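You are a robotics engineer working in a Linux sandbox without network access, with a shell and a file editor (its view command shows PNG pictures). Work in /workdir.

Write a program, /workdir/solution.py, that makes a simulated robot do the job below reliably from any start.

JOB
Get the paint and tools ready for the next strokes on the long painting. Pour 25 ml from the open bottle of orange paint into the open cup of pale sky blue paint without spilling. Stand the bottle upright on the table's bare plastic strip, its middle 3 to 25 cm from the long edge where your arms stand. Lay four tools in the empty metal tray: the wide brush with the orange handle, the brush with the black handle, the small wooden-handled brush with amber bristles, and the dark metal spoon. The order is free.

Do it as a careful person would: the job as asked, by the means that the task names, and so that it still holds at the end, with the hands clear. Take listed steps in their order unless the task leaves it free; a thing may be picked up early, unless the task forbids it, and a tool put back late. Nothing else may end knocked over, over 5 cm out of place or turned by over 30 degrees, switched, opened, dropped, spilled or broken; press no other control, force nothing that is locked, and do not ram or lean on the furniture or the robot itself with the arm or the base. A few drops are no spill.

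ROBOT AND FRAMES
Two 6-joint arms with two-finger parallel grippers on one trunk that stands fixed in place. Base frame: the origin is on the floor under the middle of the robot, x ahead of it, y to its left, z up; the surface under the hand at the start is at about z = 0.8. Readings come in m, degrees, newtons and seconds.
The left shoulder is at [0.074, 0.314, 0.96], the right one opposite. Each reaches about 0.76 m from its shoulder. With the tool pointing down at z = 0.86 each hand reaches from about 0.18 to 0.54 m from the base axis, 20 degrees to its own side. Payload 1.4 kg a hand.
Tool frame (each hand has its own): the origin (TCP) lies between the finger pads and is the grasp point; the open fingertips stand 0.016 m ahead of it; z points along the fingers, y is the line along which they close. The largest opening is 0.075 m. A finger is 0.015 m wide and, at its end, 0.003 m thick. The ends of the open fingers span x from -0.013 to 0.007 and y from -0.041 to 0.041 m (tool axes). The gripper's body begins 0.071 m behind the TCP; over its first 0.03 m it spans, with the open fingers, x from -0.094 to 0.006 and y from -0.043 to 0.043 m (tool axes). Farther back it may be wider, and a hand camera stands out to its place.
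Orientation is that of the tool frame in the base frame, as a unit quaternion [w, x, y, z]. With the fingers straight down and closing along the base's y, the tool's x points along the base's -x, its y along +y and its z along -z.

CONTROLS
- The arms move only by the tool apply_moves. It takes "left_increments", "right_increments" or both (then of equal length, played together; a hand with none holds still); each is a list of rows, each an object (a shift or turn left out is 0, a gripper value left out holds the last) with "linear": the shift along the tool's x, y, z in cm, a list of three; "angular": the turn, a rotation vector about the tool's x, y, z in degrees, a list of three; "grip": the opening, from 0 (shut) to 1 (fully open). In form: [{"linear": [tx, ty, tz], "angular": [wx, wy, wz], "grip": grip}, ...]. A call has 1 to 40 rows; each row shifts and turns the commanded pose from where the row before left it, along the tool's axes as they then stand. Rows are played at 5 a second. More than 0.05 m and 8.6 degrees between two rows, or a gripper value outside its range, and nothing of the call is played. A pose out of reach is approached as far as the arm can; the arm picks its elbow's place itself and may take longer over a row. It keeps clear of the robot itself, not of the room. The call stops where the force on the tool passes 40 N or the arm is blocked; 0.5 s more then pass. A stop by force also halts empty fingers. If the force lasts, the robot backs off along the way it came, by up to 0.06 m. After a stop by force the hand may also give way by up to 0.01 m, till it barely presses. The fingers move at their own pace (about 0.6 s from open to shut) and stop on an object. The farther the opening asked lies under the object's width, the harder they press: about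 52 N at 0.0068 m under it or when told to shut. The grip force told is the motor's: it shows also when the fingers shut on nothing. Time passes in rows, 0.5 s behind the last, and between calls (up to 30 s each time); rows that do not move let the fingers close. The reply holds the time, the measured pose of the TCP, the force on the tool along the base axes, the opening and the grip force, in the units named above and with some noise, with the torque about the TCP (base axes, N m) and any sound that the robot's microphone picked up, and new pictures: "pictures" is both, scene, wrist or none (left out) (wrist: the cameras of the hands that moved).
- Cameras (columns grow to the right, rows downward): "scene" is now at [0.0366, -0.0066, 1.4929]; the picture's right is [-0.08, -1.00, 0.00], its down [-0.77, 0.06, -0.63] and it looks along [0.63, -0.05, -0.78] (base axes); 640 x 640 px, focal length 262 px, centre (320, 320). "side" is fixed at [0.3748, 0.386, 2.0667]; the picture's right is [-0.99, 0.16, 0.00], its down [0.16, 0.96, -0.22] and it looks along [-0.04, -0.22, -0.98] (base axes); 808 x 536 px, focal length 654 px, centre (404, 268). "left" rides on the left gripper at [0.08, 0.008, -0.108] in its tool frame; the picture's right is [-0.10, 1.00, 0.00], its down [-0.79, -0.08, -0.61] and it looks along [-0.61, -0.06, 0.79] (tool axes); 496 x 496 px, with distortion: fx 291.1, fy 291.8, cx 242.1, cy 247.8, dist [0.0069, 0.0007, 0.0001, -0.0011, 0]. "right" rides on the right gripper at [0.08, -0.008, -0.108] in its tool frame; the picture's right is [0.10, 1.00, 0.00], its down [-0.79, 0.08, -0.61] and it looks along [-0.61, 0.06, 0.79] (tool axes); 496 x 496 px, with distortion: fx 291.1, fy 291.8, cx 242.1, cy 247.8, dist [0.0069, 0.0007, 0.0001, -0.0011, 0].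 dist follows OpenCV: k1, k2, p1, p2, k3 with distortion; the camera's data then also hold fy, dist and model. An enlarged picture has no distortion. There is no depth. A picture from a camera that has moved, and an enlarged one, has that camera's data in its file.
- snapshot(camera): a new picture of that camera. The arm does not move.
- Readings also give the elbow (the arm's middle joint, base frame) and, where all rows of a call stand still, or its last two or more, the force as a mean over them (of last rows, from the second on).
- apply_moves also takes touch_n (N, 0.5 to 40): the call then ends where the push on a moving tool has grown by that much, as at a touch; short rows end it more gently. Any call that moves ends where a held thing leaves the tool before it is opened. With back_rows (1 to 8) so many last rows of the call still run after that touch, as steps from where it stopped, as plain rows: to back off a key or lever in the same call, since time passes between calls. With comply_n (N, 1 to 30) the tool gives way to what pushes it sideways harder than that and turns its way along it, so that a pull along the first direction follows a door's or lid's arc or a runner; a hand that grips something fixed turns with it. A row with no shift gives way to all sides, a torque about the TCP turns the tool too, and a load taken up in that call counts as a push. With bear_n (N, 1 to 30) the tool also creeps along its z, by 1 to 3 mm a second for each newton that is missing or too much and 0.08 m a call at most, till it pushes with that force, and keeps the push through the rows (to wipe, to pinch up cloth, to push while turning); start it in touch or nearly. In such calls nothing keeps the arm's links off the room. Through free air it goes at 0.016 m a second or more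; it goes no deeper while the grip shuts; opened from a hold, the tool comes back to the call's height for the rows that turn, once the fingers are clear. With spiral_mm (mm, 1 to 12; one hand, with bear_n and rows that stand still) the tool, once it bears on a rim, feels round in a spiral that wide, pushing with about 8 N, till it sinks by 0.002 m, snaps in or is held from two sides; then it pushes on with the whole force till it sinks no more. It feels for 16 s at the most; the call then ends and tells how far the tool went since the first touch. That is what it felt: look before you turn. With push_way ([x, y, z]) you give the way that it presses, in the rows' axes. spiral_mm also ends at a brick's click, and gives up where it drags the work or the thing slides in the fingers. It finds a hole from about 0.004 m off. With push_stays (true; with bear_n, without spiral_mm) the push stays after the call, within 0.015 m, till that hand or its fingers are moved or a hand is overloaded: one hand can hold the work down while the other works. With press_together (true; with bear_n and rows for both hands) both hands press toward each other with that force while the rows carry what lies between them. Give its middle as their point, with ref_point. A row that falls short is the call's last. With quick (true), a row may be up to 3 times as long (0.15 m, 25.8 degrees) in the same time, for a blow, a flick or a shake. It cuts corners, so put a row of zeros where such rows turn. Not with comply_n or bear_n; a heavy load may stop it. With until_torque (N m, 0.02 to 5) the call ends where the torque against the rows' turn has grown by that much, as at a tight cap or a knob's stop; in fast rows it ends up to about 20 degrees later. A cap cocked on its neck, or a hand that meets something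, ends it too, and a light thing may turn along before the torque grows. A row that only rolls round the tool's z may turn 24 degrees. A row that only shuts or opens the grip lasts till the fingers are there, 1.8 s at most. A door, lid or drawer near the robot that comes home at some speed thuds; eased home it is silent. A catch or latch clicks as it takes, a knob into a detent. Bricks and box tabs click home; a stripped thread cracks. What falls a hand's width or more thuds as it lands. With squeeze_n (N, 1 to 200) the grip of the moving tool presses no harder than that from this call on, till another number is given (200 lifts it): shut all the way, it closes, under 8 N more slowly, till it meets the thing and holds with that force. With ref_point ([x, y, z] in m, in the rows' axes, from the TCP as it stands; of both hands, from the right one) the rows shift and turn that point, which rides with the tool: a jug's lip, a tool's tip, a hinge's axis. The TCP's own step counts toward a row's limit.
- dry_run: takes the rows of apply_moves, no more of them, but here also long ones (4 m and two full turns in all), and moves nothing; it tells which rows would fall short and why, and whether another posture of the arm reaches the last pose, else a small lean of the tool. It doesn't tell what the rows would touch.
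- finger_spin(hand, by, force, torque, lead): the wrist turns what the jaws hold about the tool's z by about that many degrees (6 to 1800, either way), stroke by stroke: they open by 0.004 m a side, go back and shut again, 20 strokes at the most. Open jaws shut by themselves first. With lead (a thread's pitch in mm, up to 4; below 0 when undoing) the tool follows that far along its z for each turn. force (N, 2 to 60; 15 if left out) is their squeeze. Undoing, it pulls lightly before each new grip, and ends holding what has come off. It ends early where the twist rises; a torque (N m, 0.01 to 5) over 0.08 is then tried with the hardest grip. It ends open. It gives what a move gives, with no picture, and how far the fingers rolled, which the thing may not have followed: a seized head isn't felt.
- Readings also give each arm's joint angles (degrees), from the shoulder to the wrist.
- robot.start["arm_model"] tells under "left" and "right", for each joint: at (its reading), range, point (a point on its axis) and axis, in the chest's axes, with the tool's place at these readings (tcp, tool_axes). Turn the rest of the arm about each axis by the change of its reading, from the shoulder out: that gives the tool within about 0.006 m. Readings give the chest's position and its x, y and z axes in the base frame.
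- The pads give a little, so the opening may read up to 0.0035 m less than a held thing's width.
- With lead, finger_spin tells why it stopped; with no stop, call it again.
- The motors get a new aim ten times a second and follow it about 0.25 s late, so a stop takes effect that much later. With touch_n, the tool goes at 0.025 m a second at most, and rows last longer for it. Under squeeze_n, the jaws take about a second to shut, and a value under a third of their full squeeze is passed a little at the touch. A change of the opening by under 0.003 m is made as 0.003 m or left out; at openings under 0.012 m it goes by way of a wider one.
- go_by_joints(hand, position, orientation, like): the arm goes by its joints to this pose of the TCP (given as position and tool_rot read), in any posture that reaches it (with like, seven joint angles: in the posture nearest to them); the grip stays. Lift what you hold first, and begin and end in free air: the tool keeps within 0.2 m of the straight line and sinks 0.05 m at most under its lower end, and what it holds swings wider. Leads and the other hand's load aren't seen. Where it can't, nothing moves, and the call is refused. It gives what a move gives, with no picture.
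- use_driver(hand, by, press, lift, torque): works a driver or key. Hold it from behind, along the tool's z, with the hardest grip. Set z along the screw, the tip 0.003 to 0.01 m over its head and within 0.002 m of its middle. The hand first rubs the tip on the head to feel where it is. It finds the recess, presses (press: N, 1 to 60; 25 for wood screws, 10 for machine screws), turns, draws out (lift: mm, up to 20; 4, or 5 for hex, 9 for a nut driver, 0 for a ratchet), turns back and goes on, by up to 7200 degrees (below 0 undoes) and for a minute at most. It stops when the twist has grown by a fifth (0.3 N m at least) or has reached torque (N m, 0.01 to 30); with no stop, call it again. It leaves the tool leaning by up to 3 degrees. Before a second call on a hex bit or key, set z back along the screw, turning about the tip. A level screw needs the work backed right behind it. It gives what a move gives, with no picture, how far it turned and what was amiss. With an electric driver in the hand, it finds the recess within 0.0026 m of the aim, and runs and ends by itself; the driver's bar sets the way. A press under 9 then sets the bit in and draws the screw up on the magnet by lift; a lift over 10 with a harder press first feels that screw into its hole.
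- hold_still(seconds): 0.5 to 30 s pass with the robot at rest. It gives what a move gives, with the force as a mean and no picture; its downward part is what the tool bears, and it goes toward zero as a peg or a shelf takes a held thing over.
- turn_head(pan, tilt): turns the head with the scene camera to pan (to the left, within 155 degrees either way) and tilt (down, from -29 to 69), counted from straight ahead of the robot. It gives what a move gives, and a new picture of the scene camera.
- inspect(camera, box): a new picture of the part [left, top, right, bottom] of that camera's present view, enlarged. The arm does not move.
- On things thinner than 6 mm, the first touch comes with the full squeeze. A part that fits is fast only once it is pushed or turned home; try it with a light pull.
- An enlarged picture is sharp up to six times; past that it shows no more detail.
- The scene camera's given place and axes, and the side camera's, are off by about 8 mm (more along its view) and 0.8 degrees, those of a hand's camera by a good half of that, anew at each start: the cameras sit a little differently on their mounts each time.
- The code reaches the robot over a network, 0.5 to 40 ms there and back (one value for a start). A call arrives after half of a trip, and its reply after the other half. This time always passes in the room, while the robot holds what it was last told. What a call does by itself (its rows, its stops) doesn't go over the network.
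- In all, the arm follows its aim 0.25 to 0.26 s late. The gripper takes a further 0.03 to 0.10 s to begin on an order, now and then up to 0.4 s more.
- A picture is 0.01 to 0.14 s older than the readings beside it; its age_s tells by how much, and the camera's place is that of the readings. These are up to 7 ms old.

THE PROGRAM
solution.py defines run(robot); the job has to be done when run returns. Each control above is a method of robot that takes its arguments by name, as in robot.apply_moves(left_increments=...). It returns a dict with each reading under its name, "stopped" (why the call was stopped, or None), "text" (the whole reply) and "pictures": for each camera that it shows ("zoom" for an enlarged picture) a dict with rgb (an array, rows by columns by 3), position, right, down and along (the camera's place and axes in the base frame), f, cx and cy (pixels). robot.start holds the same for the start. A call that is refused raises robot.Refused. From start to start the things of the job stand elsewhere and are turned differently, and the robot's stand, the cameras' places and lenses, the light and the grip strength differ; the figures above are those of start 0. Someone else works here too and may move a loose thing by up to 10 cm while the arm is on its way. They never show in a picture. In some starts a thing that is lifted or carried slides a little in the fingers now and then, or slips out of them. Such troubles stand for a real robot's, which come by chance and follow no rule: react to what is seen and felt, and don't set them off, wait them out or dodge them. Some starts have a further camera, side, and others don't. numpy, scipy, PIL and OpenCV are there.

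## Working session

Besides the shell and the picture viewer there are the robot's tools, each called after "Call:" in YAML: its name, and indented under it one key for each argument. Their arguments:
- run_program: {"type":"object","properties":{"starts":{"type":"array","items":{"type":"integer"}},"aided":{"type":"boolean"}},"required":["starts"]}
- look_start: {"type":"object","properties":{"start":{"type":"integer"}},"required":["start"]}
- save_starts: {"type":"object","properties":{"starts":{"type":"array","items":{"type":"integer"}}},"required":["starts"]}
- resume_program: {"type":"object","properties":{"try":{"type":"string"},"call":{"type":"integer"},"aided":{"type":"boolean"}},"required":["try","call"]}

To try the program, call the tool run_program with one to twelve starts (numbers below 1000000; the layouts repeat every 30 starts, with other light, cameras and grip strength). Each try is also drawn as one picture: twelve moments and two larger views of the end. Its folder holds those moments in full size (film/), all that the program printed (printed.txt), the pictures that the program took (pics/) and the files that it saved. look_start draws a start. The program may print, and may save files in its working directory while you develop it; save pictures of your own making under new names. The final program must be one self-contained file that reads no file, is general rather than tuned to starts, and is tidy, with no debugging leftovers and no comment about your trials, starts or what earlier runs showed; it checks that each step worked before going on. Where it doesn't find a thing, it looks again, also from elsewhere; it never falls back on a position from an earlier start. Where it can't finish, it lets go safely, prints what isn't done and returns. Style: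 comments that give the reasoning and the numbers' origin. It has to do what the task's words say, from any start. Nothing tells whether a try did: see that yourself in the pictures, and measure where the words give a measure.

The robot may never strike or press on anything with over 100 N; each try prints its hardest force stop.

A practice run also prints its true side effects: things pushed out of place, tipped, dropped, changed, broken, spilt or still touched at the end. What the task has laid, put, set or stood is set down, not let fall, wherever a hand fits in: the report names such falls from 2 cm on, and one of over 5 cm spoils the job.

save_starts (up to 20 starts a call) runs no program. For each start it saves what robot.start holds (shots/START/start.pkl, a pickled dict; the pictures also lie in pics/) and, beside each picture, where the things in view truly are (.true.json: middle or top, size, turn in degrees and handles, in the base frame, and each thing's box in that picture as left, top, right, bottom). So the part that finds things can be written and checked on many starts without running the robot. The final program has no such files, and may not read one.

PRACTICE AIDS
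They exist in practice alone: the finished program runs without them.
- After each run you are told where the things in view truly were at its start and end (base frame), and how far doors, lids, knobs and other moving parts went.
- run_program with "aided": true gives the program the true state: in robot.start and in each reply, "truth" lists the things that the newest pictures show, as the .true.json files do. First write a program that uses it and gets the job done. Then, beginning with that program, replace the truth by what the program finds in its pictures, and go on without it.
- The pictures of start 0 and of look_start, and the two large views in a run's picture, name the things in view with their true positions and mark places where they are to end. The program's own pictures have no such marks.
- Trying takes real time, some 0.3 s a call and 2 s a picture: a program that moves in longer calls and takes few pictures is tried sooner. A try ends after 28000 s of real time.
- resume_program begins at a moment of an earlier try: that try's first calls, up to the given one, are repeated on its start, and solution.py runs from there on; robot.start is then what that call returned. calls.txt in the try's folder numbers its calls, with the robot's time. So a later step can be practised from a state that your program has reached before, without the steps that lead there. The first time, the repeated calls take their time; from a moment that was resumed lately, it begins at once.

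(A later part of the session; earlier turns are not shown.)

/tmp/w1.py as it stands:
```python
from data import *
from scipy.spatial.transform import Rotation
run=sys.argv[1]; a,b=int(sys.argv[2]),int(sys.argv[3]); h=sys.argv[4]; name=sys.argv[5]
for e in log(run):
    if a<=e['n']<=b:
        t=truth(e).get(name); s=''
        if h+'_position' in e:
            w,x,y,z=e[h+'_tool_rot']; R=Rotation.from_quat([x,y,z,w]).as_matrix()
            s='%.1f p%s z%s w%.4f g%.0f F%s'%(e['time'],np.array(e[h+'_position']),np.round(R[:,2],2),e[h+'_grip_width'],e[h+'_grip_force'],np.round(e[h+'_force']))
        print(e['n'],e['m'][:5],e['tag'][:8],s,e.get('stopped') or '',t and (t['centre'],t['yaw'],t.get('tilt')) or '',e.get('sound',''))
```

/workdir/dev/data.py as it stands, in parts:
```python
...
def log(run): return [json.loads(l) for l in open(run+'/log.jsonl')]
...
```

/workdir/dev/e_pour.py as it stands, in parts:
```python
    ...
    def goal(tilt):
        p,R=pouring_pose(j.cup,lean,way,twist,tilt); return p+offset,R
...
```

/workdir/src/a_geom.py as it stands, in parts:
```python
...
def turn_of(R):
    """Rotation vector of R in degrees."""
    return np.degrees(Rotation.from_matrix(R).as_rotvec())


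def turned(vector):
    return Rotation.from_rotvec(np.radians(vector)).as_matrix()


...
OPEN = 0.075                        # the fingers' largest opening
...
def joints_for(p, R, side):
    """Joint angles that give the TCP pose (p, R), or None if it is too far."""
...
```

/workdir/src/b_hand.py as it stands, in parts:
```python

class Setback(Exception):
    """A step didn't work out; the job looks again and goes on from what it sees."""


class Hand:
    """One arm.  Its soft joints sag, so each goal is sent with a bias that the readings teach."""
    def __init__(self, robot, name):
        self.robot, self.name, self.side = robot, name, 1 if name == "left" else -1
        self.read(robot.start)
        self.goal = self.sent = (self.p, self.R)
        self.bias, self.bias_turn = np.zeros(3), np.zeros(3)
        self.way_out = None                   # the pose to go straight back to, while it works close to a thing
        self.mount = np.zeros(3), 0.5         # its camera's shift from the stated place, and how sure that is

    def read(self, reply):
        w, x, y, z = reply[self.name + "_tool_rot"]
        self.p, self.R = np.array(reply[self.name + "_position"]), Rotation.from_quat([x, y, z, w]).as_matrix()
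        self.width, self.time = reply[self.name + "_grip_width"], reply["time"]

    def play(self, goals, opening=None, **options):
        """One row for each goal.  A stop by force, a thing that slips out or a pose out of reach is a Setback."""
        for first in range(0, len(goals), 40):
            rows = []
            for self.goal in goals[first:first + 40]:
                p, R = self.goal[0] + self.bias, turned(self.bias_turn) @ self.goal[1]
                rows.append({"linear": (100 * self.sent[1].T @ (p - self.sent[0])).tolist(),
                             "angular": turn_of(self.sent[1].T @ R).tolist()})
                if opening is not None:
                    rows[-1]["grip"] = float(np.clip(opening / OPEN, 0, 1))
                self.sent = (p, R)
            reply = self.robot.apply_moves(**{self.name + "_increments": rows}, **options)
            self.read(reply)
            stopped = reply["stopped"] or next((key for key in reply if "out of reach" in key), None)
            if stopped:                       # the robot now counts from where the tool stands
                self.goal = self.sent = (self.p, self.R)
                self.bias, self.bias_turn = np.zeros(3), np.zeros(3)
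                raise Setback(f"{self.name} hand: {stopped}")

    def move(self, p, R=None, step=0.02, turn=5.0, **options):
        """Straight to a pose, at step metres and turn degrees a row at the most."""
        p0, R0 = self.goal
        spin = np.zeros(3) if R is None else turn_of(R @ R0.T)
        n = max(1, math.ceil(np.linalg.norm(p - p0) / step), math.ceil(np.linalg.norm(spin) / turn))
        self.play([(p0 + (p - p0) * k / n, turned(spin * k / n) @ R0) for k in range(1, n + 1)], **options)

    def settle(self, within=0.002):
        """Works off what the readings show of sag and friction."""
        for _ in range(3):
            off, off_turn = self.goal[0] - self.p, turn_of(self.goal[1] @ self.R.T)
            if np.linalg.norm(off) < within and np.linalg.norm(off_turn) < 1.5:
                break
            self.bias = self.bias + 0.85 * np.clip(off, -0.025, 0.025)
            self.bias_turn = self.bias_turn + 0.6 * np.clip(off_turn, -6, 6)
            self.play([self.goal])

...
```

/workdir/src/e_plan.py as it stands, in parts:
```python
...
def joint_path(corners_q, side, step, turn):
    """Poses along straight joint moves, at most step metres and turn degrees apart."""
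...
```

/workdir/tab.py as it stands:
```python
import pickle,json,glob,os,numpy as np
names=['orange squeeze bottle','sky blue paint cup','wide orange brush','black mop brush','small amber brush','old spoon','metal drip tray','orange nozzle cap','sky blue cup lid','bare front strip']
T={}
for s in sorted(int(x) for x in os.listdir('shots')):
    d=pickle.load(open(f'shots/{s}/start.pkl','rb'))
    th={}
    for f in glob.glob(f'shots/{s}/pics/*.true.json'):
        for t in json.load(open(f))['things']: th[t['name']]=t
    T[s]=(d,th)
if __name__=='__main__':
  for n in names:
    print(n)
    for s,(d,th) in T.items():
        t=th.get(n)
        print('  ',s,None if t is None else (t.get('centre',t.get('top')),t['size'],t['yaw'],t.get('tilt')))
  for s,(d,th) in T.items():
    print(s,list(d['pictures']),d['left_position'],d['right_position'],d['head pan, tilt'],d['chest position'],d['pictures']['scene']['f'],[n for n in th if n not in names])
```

```bash
cd /workdir; cat /tmp/p3.py; ./py /tmp/w1.py runs/024_start27 33 40 left wide; sed -n 36p runs/024_start27/calls.txt; python3 - <<'E'
import json
for l in open('/workdir/runs/024_start27/log.jsonl'):
    d=json.loads(l)
    if d['n'] in (36,229): print({k:v for k,v in d.items() if k!='truth' and 'right' not in k and 'chest' not in k})
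E
```

```text
from data import *
from tab import T
import time
globals().update(lib())
K={'wide brush':'wide','black brush':'black','small brush':'small','spoon':'spoon'}
b=Bench.__new__(Bench); b.unseen=[]; b.hands={1:None,-1:None}
class B: 
    stood=False
    def enough(s): return s.stood
for s in range(30):
    t={k:T[s][1].get(n) for k,n in NAME.items()}; xy=lambda k:np.array(t[k]['centre'][:2])
    b.place={n:np.array([*xy(k),t[k]['yaw']+180*(k=='spoon')]) for n,k in K.items() if t[k]}
    b.place.update(tray=np.array([*xy('tray'),t['tray']['yaw']]),bottle=xy('bottle'),cup=xy('cup'))
    if t['cap']: b.place['cap']=xy('cap')
    b.edge=t['strip']['top'][0]-0.145; bo=B(); out='%2d'%s; t0=time.process_time(); tr=Counter()
    while True:
        n,st=next_step(b,bo,tr)
        if n is None: break
        tr[n]+=1
        if n=='bottle':
            m,c,yaw,lean=plan_hold(b.place['bottle'],b.posts(['bottle'])); e=min(comfort(*holding_pose(at(b.place['bottle'],TABLE),yaw,lean,k),1,0.04) for k in BACKS); del b.place['bottle']
            W=watching_poses(b.place['cup'],b.posts()); sp=plan_stand(b.edge,lambda x:1,b.posts(),lean); b.place['bottle']=sp[0]; bo.stood=True
            out+=' B c%.0f l%d e%.0f %s w%d e%.0f %.2f'%(c*1e3,lean,e,plan_pour(b.place['cup'],lean,b.posts(['bottle'])) is not None,len(W),comfort(*W[0],-1,0.04),sp[0][0]-b.edge)
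        else:
            h=st.hold; c=gaps(hand_points(opening_for(TOOLS[n],h))@grasp_pose(b.place[n],h)[1].T+grasp_pose(b.place[n],h)[0],b.posts([n])).min(); l=plan_laying(h,places_for(b,n)); b.place[n]=l[1]
            out+=' %s%s c%.0f l%d%s%s%s|'%(n[:2],'LR'[h.side<0],c*1e3,h.lean,' r%d'%h.roll if h.roll else '',' R%d'%l[2].roll if l[2].roll else '',' ALT' if h.along!=TOOLS[n].holds[0] else '')
    print(out,undone(b,bo),'%.0fs'%(time.process_time()-t0))
for y in (0.14,0.4):
  for e in (0.2,0.33): print(slack(np.array([e+0.08,y,1.02]),tool_axes(0,15),1))
33 apply take wid 37.3 p[0.4841 0.1771 0.8222] z[ 0.5   0.12 -0.86] w0.0459 g0 F[0. 1. 6.]  ([0.436, 0.176, 0.809], -171.0, 2) 
34 apply take wid 38.2 p[0.486  0.175  0.8222] z[ 0.51  0.1  -0.85] w0.0245 g53 F[1. 0. 5.]  ([0.437, 0.174, 0.809], -172.0, 1) 
35 apply take wid 40.1 p[0.4781 0.1792 0.8734] z[ 0.48  0.12 -0.87] w0.0245 g53 F[-1.  1. -6.]  ([0.428, 0.177, 0.861], -172.0, 4) 
36 apply carry wi 43.7 p[ 0.5192 -0.0575  0.8776] z[ 0.52 -0.   -0.86] w0.0243 g53 F[-6.  5. -1.]  ([0.464, -0.035, 0.85], 176.0, 5) 
37 apply  47.4 p[0.4802 0.1735 0.8613] z[ 0.48  0.1  -0.87] w0.0243 g53 F[-1. -1. -1.]  ([0.429, 0.174, 0.85], -177.0, 5) 
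38 apply  48.1 p[0.4822 0.1751 0.8658] z[ 0.49  0.09 -0.87] w0.0243 g53 F[ 3. -2. -1.]  ([0.432, 0.176, 0.854], -176.0, 4) 
39 apply  48.9 p[0.4834 0.1759 0.8671] z[ 0.49  0.08 -0.87] w0.0243 g53 F[ 2. -1. -2.]  ([0.433, 0.177, 0.855], -177.0, 4) 
40 apply  49.6 p[0.4848 0.1754 0.8637] z[ 0.5   0.08 -0.86] w0.0243 g53 F[ 4. -1.  0.]  ([0.434, 0.176, 0.851], -177.0, 3) 
36 43.7 s apply_moves
{'n': 36, 'm': 'apply_moves', 'tag': 'carry wide brush', 'k': {}, 'pics': [], 'stopped': None, 'time': 43.7, 'left_position': [0.5192, -0.0575, 0.8776], 'left_tool_rot': [0.269, -0.011, 0.963, -0.004], 'left_force': [-6.5, 5.4, -1.2], 'left_moment': [-0.05, -0.08, -0.03], 'left_grip_width': 0.0243, 'left_grip_force': 53.0, 'left_joint angles': [40.9, 69.4, 0.0, 21.4, 64.6, 109.8, 37.9], 'left_elbow': [0.2619, 0.1252, 1.0532], 'left hand out of reach, approached as far as the arm can': "row 15 (row 15: the arm can't take that pose from this posture; short by 0.009 m and 0.0 degrees)", "left joints allow a turn about the tool's z of": [0.0, -80.0], 'head pan, tilt': [4.9, 58.1]}
{'n': 229, 'm': 'apply_moves', 'tag': 'carry wide brush', 'k': {}, 'pics': [], 'stopped': None, 'time': 255.3, 'left_position': [0.5202, -0.0624, 0.8748], 'left_tool_rot': [0.272, -0.006, 0.962, -0.009], 'left_force': [-6.1, 5.4, -0.5], 'left_moment': [-0.1, -0.13, -0.05], 'left_grip_width': 0.0243, 'left_grip_force': 52.6, 'left_joint angles': [41.2, 70.4, 0.0, 20.1, 64.2, 109.4, 37.4], 'left_elbow': [0.2619, 0.123, 1.0492], 'left hand out of reach, approached as far as the arm can': "row 14 (row 14: the arm can't take that pose from this posture; short by 0.012 m and 0.0 degrees)", "left joints allow a turn about the tool's z of": [0.0, 0.0], 'head pan, tilt': [4.9, 58.1]}
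```

```bash
cd /workdir; cat > dev/e_reach.py <<'E'
def run(robot):
    h=Hand(robot,'left')
    for sh,pitch in ((70,60),(75,30),(60,90)):
        out=[]
        for el in (30,24,20,16,12,8,4,1):
            q=np.array([-30,sh+(30-el)/2,el,0,10,0.]); q[3]=pitch+90-q[1]-q[2]
            q0=joints_for(h.p,h.R,1); poses=joint_path([q0,q],1,0.04,7); rows=[]; s=(h.p,h.R)
            for p,R in poses:
                rows.append({"linear":(100*s[1].T@(p-s[0])).tolist(),"angular":turn_of(s[1].T@R).tolist()}); s=(p,R)
            r=robot.dry_run(left_increments=rows); out.append('%d: %s'%(el,r['text'][:110].replace('\n',' ')))
        print(sh,pitch,*out,sep='\n')
E
./build e_reach
```

```text
(no output)
```

Call:
run_program:
  starts: [0]
  aided: true

```text
start 0: the program ran to its end; ended at 0 s after 24 calls; force stops 0; side effects: none; picture: runs/026_start0/film.png
truly, at the start (base frame, m): orange squeeze bottle middle [0.539, 0.444, 0.879], turned 92.0 degrees; sky blue paint cup middle [0.52, 0.21, 0.847], turned -90.0 degrees; bare front strip top [0.41, 0.081, 0.8], turned -90.0 degrees; wide orange brush middle [0.417, 0.127, 0.809], turned 177.0 degrees; metal drip tray middle [0.425, -0.13, 0.811], turned 0.0 degrees; black mop brush middle [0.421, 0.036, 0.81], turned 0.0 degrees; small amber brush middle [0.428, -0.35, 0.804], turned -25.0 degrees; old spoon middle [0.343, 0.254, 0.803], turned -130.0 degrees; orange nozzle tip middle [0.4, 0.5, 0.851], turned -90.0 degrees; orange nozzle cap middle [0.4, 0.5, 0.826], turned -90.0 degrees; sky blue cup lid middle [0.48, 0.6, 0.803], turned -90.0 degrees; canvas riser middle [0.73, -0.192, 0.83], turned -76.0 degrees; aqua cup lid middle [0.673, 0.613, 0.886], turned 10.0 degrees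; aqua paint cup middle [0.673, 0.613, 0.843], turned 10.0 degrees; viridian cup lid middle [0.719, 0.532, 0.898], turned -50.0 degrees; viridian paint cup middle [0.719, 0.531, 0.849], turned -50.0 degrees
truly, at the end (base frame, m): orange squeeze bottle middle [0.539, 0.444, 0.879], turned 92.0 degrees; sky blue paint cup middle [0.52, 0.21, 0.847], turned -90.0 degrees; bare front strip top [0.41, 0.081, 0.8], turned -90.0 degrees; wide orange brush middle [0.417, 0.127, 0.809], turned 177.0 degrees; metal drip tray middle [0.425, -0.13, 0.811], turned 0.0 degrees; black mop brush middle [0.421, 0.036, 0.81], turned 0.0 degrees; small amber brush middle [0.428, -0.35, 0.804], turned -25.0 degrees; old spoon middle [0.343, 0.254, 0.803], turned -130.0 degrees; orange nozzle tip middle [0.4, 0.5, 0.851], turned -90.0 degrees; orange nozzle cap middle [0.4, 0.5, 0.826], turned -90.0 degrees; sky blue cup lid middle [0.48, 0.6, 0.803], turned -90.0 degrees; canvas riser middle [0.73, -0.192, 0.83], turned -76.0 degrees; aqua cup lid middle [0.673, 0.613, 0.886], turned 10.0 degrees; aqua paint cup middle [0.673, 0.613, 0.843], turned 10.0 degrees; viridian cup lid middle [0.719, 0.532, 0.898], turned -50.0 degrees; viridian paint cup middle [0.719, 0.531, 0.849], turned -50.0 degrees
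70
60
30: every row is in reach
24: every row is in reach
20: every row is in reach
16: every row is in reach
12: every row is in reach
8: every row is in reach
4: every row is in reach
1: every row is in reach
75
30
30: every row is in reach
24: every row is in reach
20: every row is in reach
16: every row is in reach
12: every row is in reach
8: every row is in reach
4: every row is in reach
1: every row is in reach
60
90
30: every row is in reach
24: every row is in reach
20: every row is in reach
16: every row is in reach
12: every row is in reach
8: every row is in reach
4: every row is in reach
1: every row is in reach
```

```bash
cd /workdir; ls runs/023_start19; cat runs/023_start19/printed.txt | head; tail -22 dev/e_cal.py; grep -rh "spil" runs/023_*/*.txt | head
```

```text
calls.txt
film
film.png
log.jsonl
notes.txt
pics
printed.txt
solution.py
25.308102830880625
_wrap(BottleStep,'let_run',_mo,'pour')
_wrap(BottleStep,'measure_out',_mo,'after')
_wrap(None,'plan_stand',lambda r,e,b,*a:P('  stand',e,r,r and b(r[0])))
def _st(r,s): _R.hold_still(seconds=30); _bz('b1'); P('  stood',_t('bottle'))
_wrap(BottleStep,'stand',_st,'stand')

_mo0=BottleStep.measure_out
def _mo2(s,g):
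    _mo0(s,g); _R.tag='late'
    for t in (5,10,20,30): _R.hold_still(seconds=t); g.poured()
    P('late',' '.join(_M)); _M.clear()
BottleStep.measure_out=_mo2
def run(robot):
    global _F,_R; _F=open('notes.txt','w'); _R=robot=Logged(robot)
    bench=Bench(robot); b=BottleStep(bench); bench.turn_head(*HEAD_POSES[0])
    for hand in bench.hands.values():
        bench.hand_view(hand); hand.way_out = at(hand.p, 1.0), tool_axes(bearing(-hand.R[:, 0]), 15); bench.park(hand)
    bench.survey(["tray","bottle",*TOOLS,"cup"]); b.run(); bench.park(b.hand); bench.survey(["tray","bottle",*TOOLS]); print(b.poured)
    b.take(); cup=bench.place['cup']; posts=bench.posts(); bench.place['cup']=np.array([bench.edge+0.12,0.0])
    b.way,b.twist=plan_pour(bench.place['cup'],b.lean,posts); b.aim=b.offset
    bench.travel(b.hand,*b.tipped(40),b.load); b.hand.move(*b.tipped(70),turn=3); b.hand.settle(); b.hand.move(*b.tipped(88),turn=1); robot.hold_still(seconds=8); b.hand.move(*b.tipped(40),turn=8)
    bench.place['cup']=cup; bench.bare=lambda xy:float(xy[1]>0.3); b.stand()
```

```bash
cd /workdir; cp -r src /tmp/src_024; python3 - <<'E'
import re
def sub(f,a,b,n=1):
    s=open('src/'+f).read(); assert s.count(a)>=1,(f,a); assert n!=1 or s.count(a)==1,(f,a,s.count(a)); open('src/'+f,'w').write(s.replace(a,b))

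# ---- hand
sub('b_hand.py','''        self.mount = np.zeros(3), 0.5 ''','''        self.offset = np.zeros(3)             # where its own camera finds a thing, less where the head camera does
        self.mount = np.zeros(3), 0.5 ''')
s=open('src/b_hand.py').read(); a=s.index('    def play('); b=s.index('    def settle(')
s=s[:a]+'''    def play(self, goals, opening=None, **options):
        """One row for each goal.  A stop by force, a thing that slips out or a pose out of reach is a Setback."""
        rows = []
        for self.goal in goals:
            biased = self.goal[0] + self.bias, turned(self.bias_turn) @ self.goal[1]
            for p, R in straight(self.sent, biased, 0.048, 8.4):      # within the robot's limits for a row
                rows.append({"linear": (100 * self.sent[1].T @ (p - self.sent[0])).tolist(),
                             "angular": turn_of(self.sent[1].T @ R).tolist()})
                if opening is not None:
                    rows[-1]["grip"] = float(np.clip(opening / OPEN, 0, 1))
                self.sent = (p, R)
        for first in range(0, len(rows), 40):
            reply = self.robot.apply_moves(**{self.name + "_increments": rows[first:first + 40]}, **options)
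            self.read(reply)
            stopped = reply["stopped"] or next((key for key in reply if "out of reach" in key), None)
            if stopped:                       # the robot now counts from where the tool stands
                self.goal = self.sent = (self.p, self.R)
                self.bias, self.bias_turn = np.zeros(3), np.zeros(3)
                raise Setback(f"{self.name} hand: {stopped}")

    def move(self, p, R=None, step=0.02, turn=5.0, **options):
        self.play(straight(self.goal, (p, self.goal[1] if R is None else R), step, turn), **options)

'''+s[b:]
s=s.replace('''class Setback(''','''def straight(start, end, step, turn):
    """Poses on the straight way to end, at most step metres and turn degrees apart."""
    shift, spin = end[0] - start[0], turn_of(end[1] @ start[1].T)
    n = max(1, math.ceil(np.linalg.norm(shift) / step), math.ceil(np.linalg.norm(spin) / turn))
    return [(start[0] + shift * k / n, turned(spin * k / n) @ start[1]) for k in range(1, n + 1)]


class Setback(''')
open('src/b_hand.py','w').write(s)
E
grep -n "slack\|def comfort\|\.side\|offset" src/*.py | grep -v "^src/b_hand" | cut -c1-170; head -30 src/b_hand.py; tail -12 src/a_geom.py
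```

```text
src/a_geom.py:105:def slack(p, R, side):
src/d_things.py:87:    offsets, scores = grid(*[np.arange(-round(reach / CELL), round(reach / CELL) + 1) * CELL] * 2), []
src/d_things.py:89:        look, counts = paint(offsets @ rot(UP, yaw)[:2, :2], 0.007)
src/e_plan.py:125:def comfort(p, R, side, rise):
src/e_plan.py:143:            ease = comfort(*grasp_pose(slot, rolled), hold.side, 0.05)
src/e_plan.py:156:        ease = comfort(p, R, hold.side, 0.05)
src/f_bench.py:50:            p = np.array([self.edge + 0.08, y * hand.side, 1.02])
src/f_bench.py:124:        poses, lack = route(hand.goal, (p, R), hand.side, points, self.posts(), *pace)
src/f_bench.py:131:        yaw = 70 * hand.side
src/f_bench.py:132:        p, R = at(arm_base(hand.side) + 0.24 * heading(yaw), 1.0), tool_axes(yaw, 15)
src/g_tools.py:21:        self.tool, self.hand, self.origin = TOOLS[name], bench.hands[hold.side], bench.place[name]
src/g_tools.py:23:        self.offset = np.zeros(3)             # the arm's readings less the head camera's places
src/g_tools.py:66:        self.offset, self.load = at(pose - self.origin, 0), (placed(outline, pose) - p) @ R
src/g_tools.py:72:        self.bench.travel(self.hand, p + self.offset + 0.05 * UP, R, self.load)
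src/h_bottle.py:21:        self.offset = self.aim = np.zeros(3)  # the arm's readings less the head camera's places: at the table, over the cup
src/h_bottle.py:67:        self.offset, self.load = foot - at(origin, TABLE), bottle_points(self.lean)
src/h_bottle.py:118:            (self.way, self.twist), self.aim = plan, self.offset
src/h_bottle.py:183:            foot = at(spot, TABLE) + self.offset


def straight(start, end, step, turn):
    """Poses on the straight way to end, at most step metres and turn degrees apart."""
    shift, spin = end[0] - start[0], turn_of(end[1] @ start[1].T)
    n = max(1, math.ceil(np.linalg.norm(shift) / step), math.ceil(np.linalg.norm(spin) / turn))
    return [(start[0] + shift * k / n, turned(spin * k / n) @ start[1]) for k in range(1, n + 1)]


class Setback(Exception):
    """A step didn't work out; the job looks again and goes on from what it sees."""


class Hand:
    """One arm.  Its soft joints sag, so each goal is sent with a bias that the readings teach."""

    def __init__(self, robot, name):
        self.robot, self.name, self.side = robot, name, 1 if name == "left" else -1
        self.read(robot.start)
        self.goal = self.sent = (self.p, self.R)
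        self.bias, self.bias_turn = np.zeros(3), np.zeros(3)
        self.way_out = None                   # the pose to go straight back to, while it works close to a thing
        self.offset = np.zeros(3)             # where its own camera finds a thing, less where the head camera does
        self.mount = np.zeros(3), 0.5         # its camera's shift from the stated place, and how sure that is

    def read(self, reply):
        w, x, y, z = reply[self.name + "_tool_rot"]
        self.p, self.R = np.array(reply[self.name + "_position"]), Rotation.from_quat([x, y, z, w]).as_matrix()
        self.width, self.time = reply[self.name + "_grip_width"], reply["time"]

    x0 = -e * math.sin(pitch) - UP * math.cos(pitch)
    c, s = math.cos(roll), math.sin(roll)
    R = np.column_stack([x0 * c + y0 * s, y0 * c - x0 * s, z])
    r = SHOULDER + UPPER * math.sin(shoulder) + FORE * math.sin(shoulder + elbow)
    h = UPPER * math.cos(shoulder) + FORE * math.cos(shoulder + elbow)
    return arm_base(side) + r * e + h * UP + WRIST * a + R @ WRIST_TO_TCP, R


def slack(p, R, side):
    """Degrees between the nearest joint and its stop; negative where out of reach."""
    q = joints_for(p, R, side)
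    return -99.0 if q is None else float(min((q - LOW).min(), (HIGH - q).min()))
```

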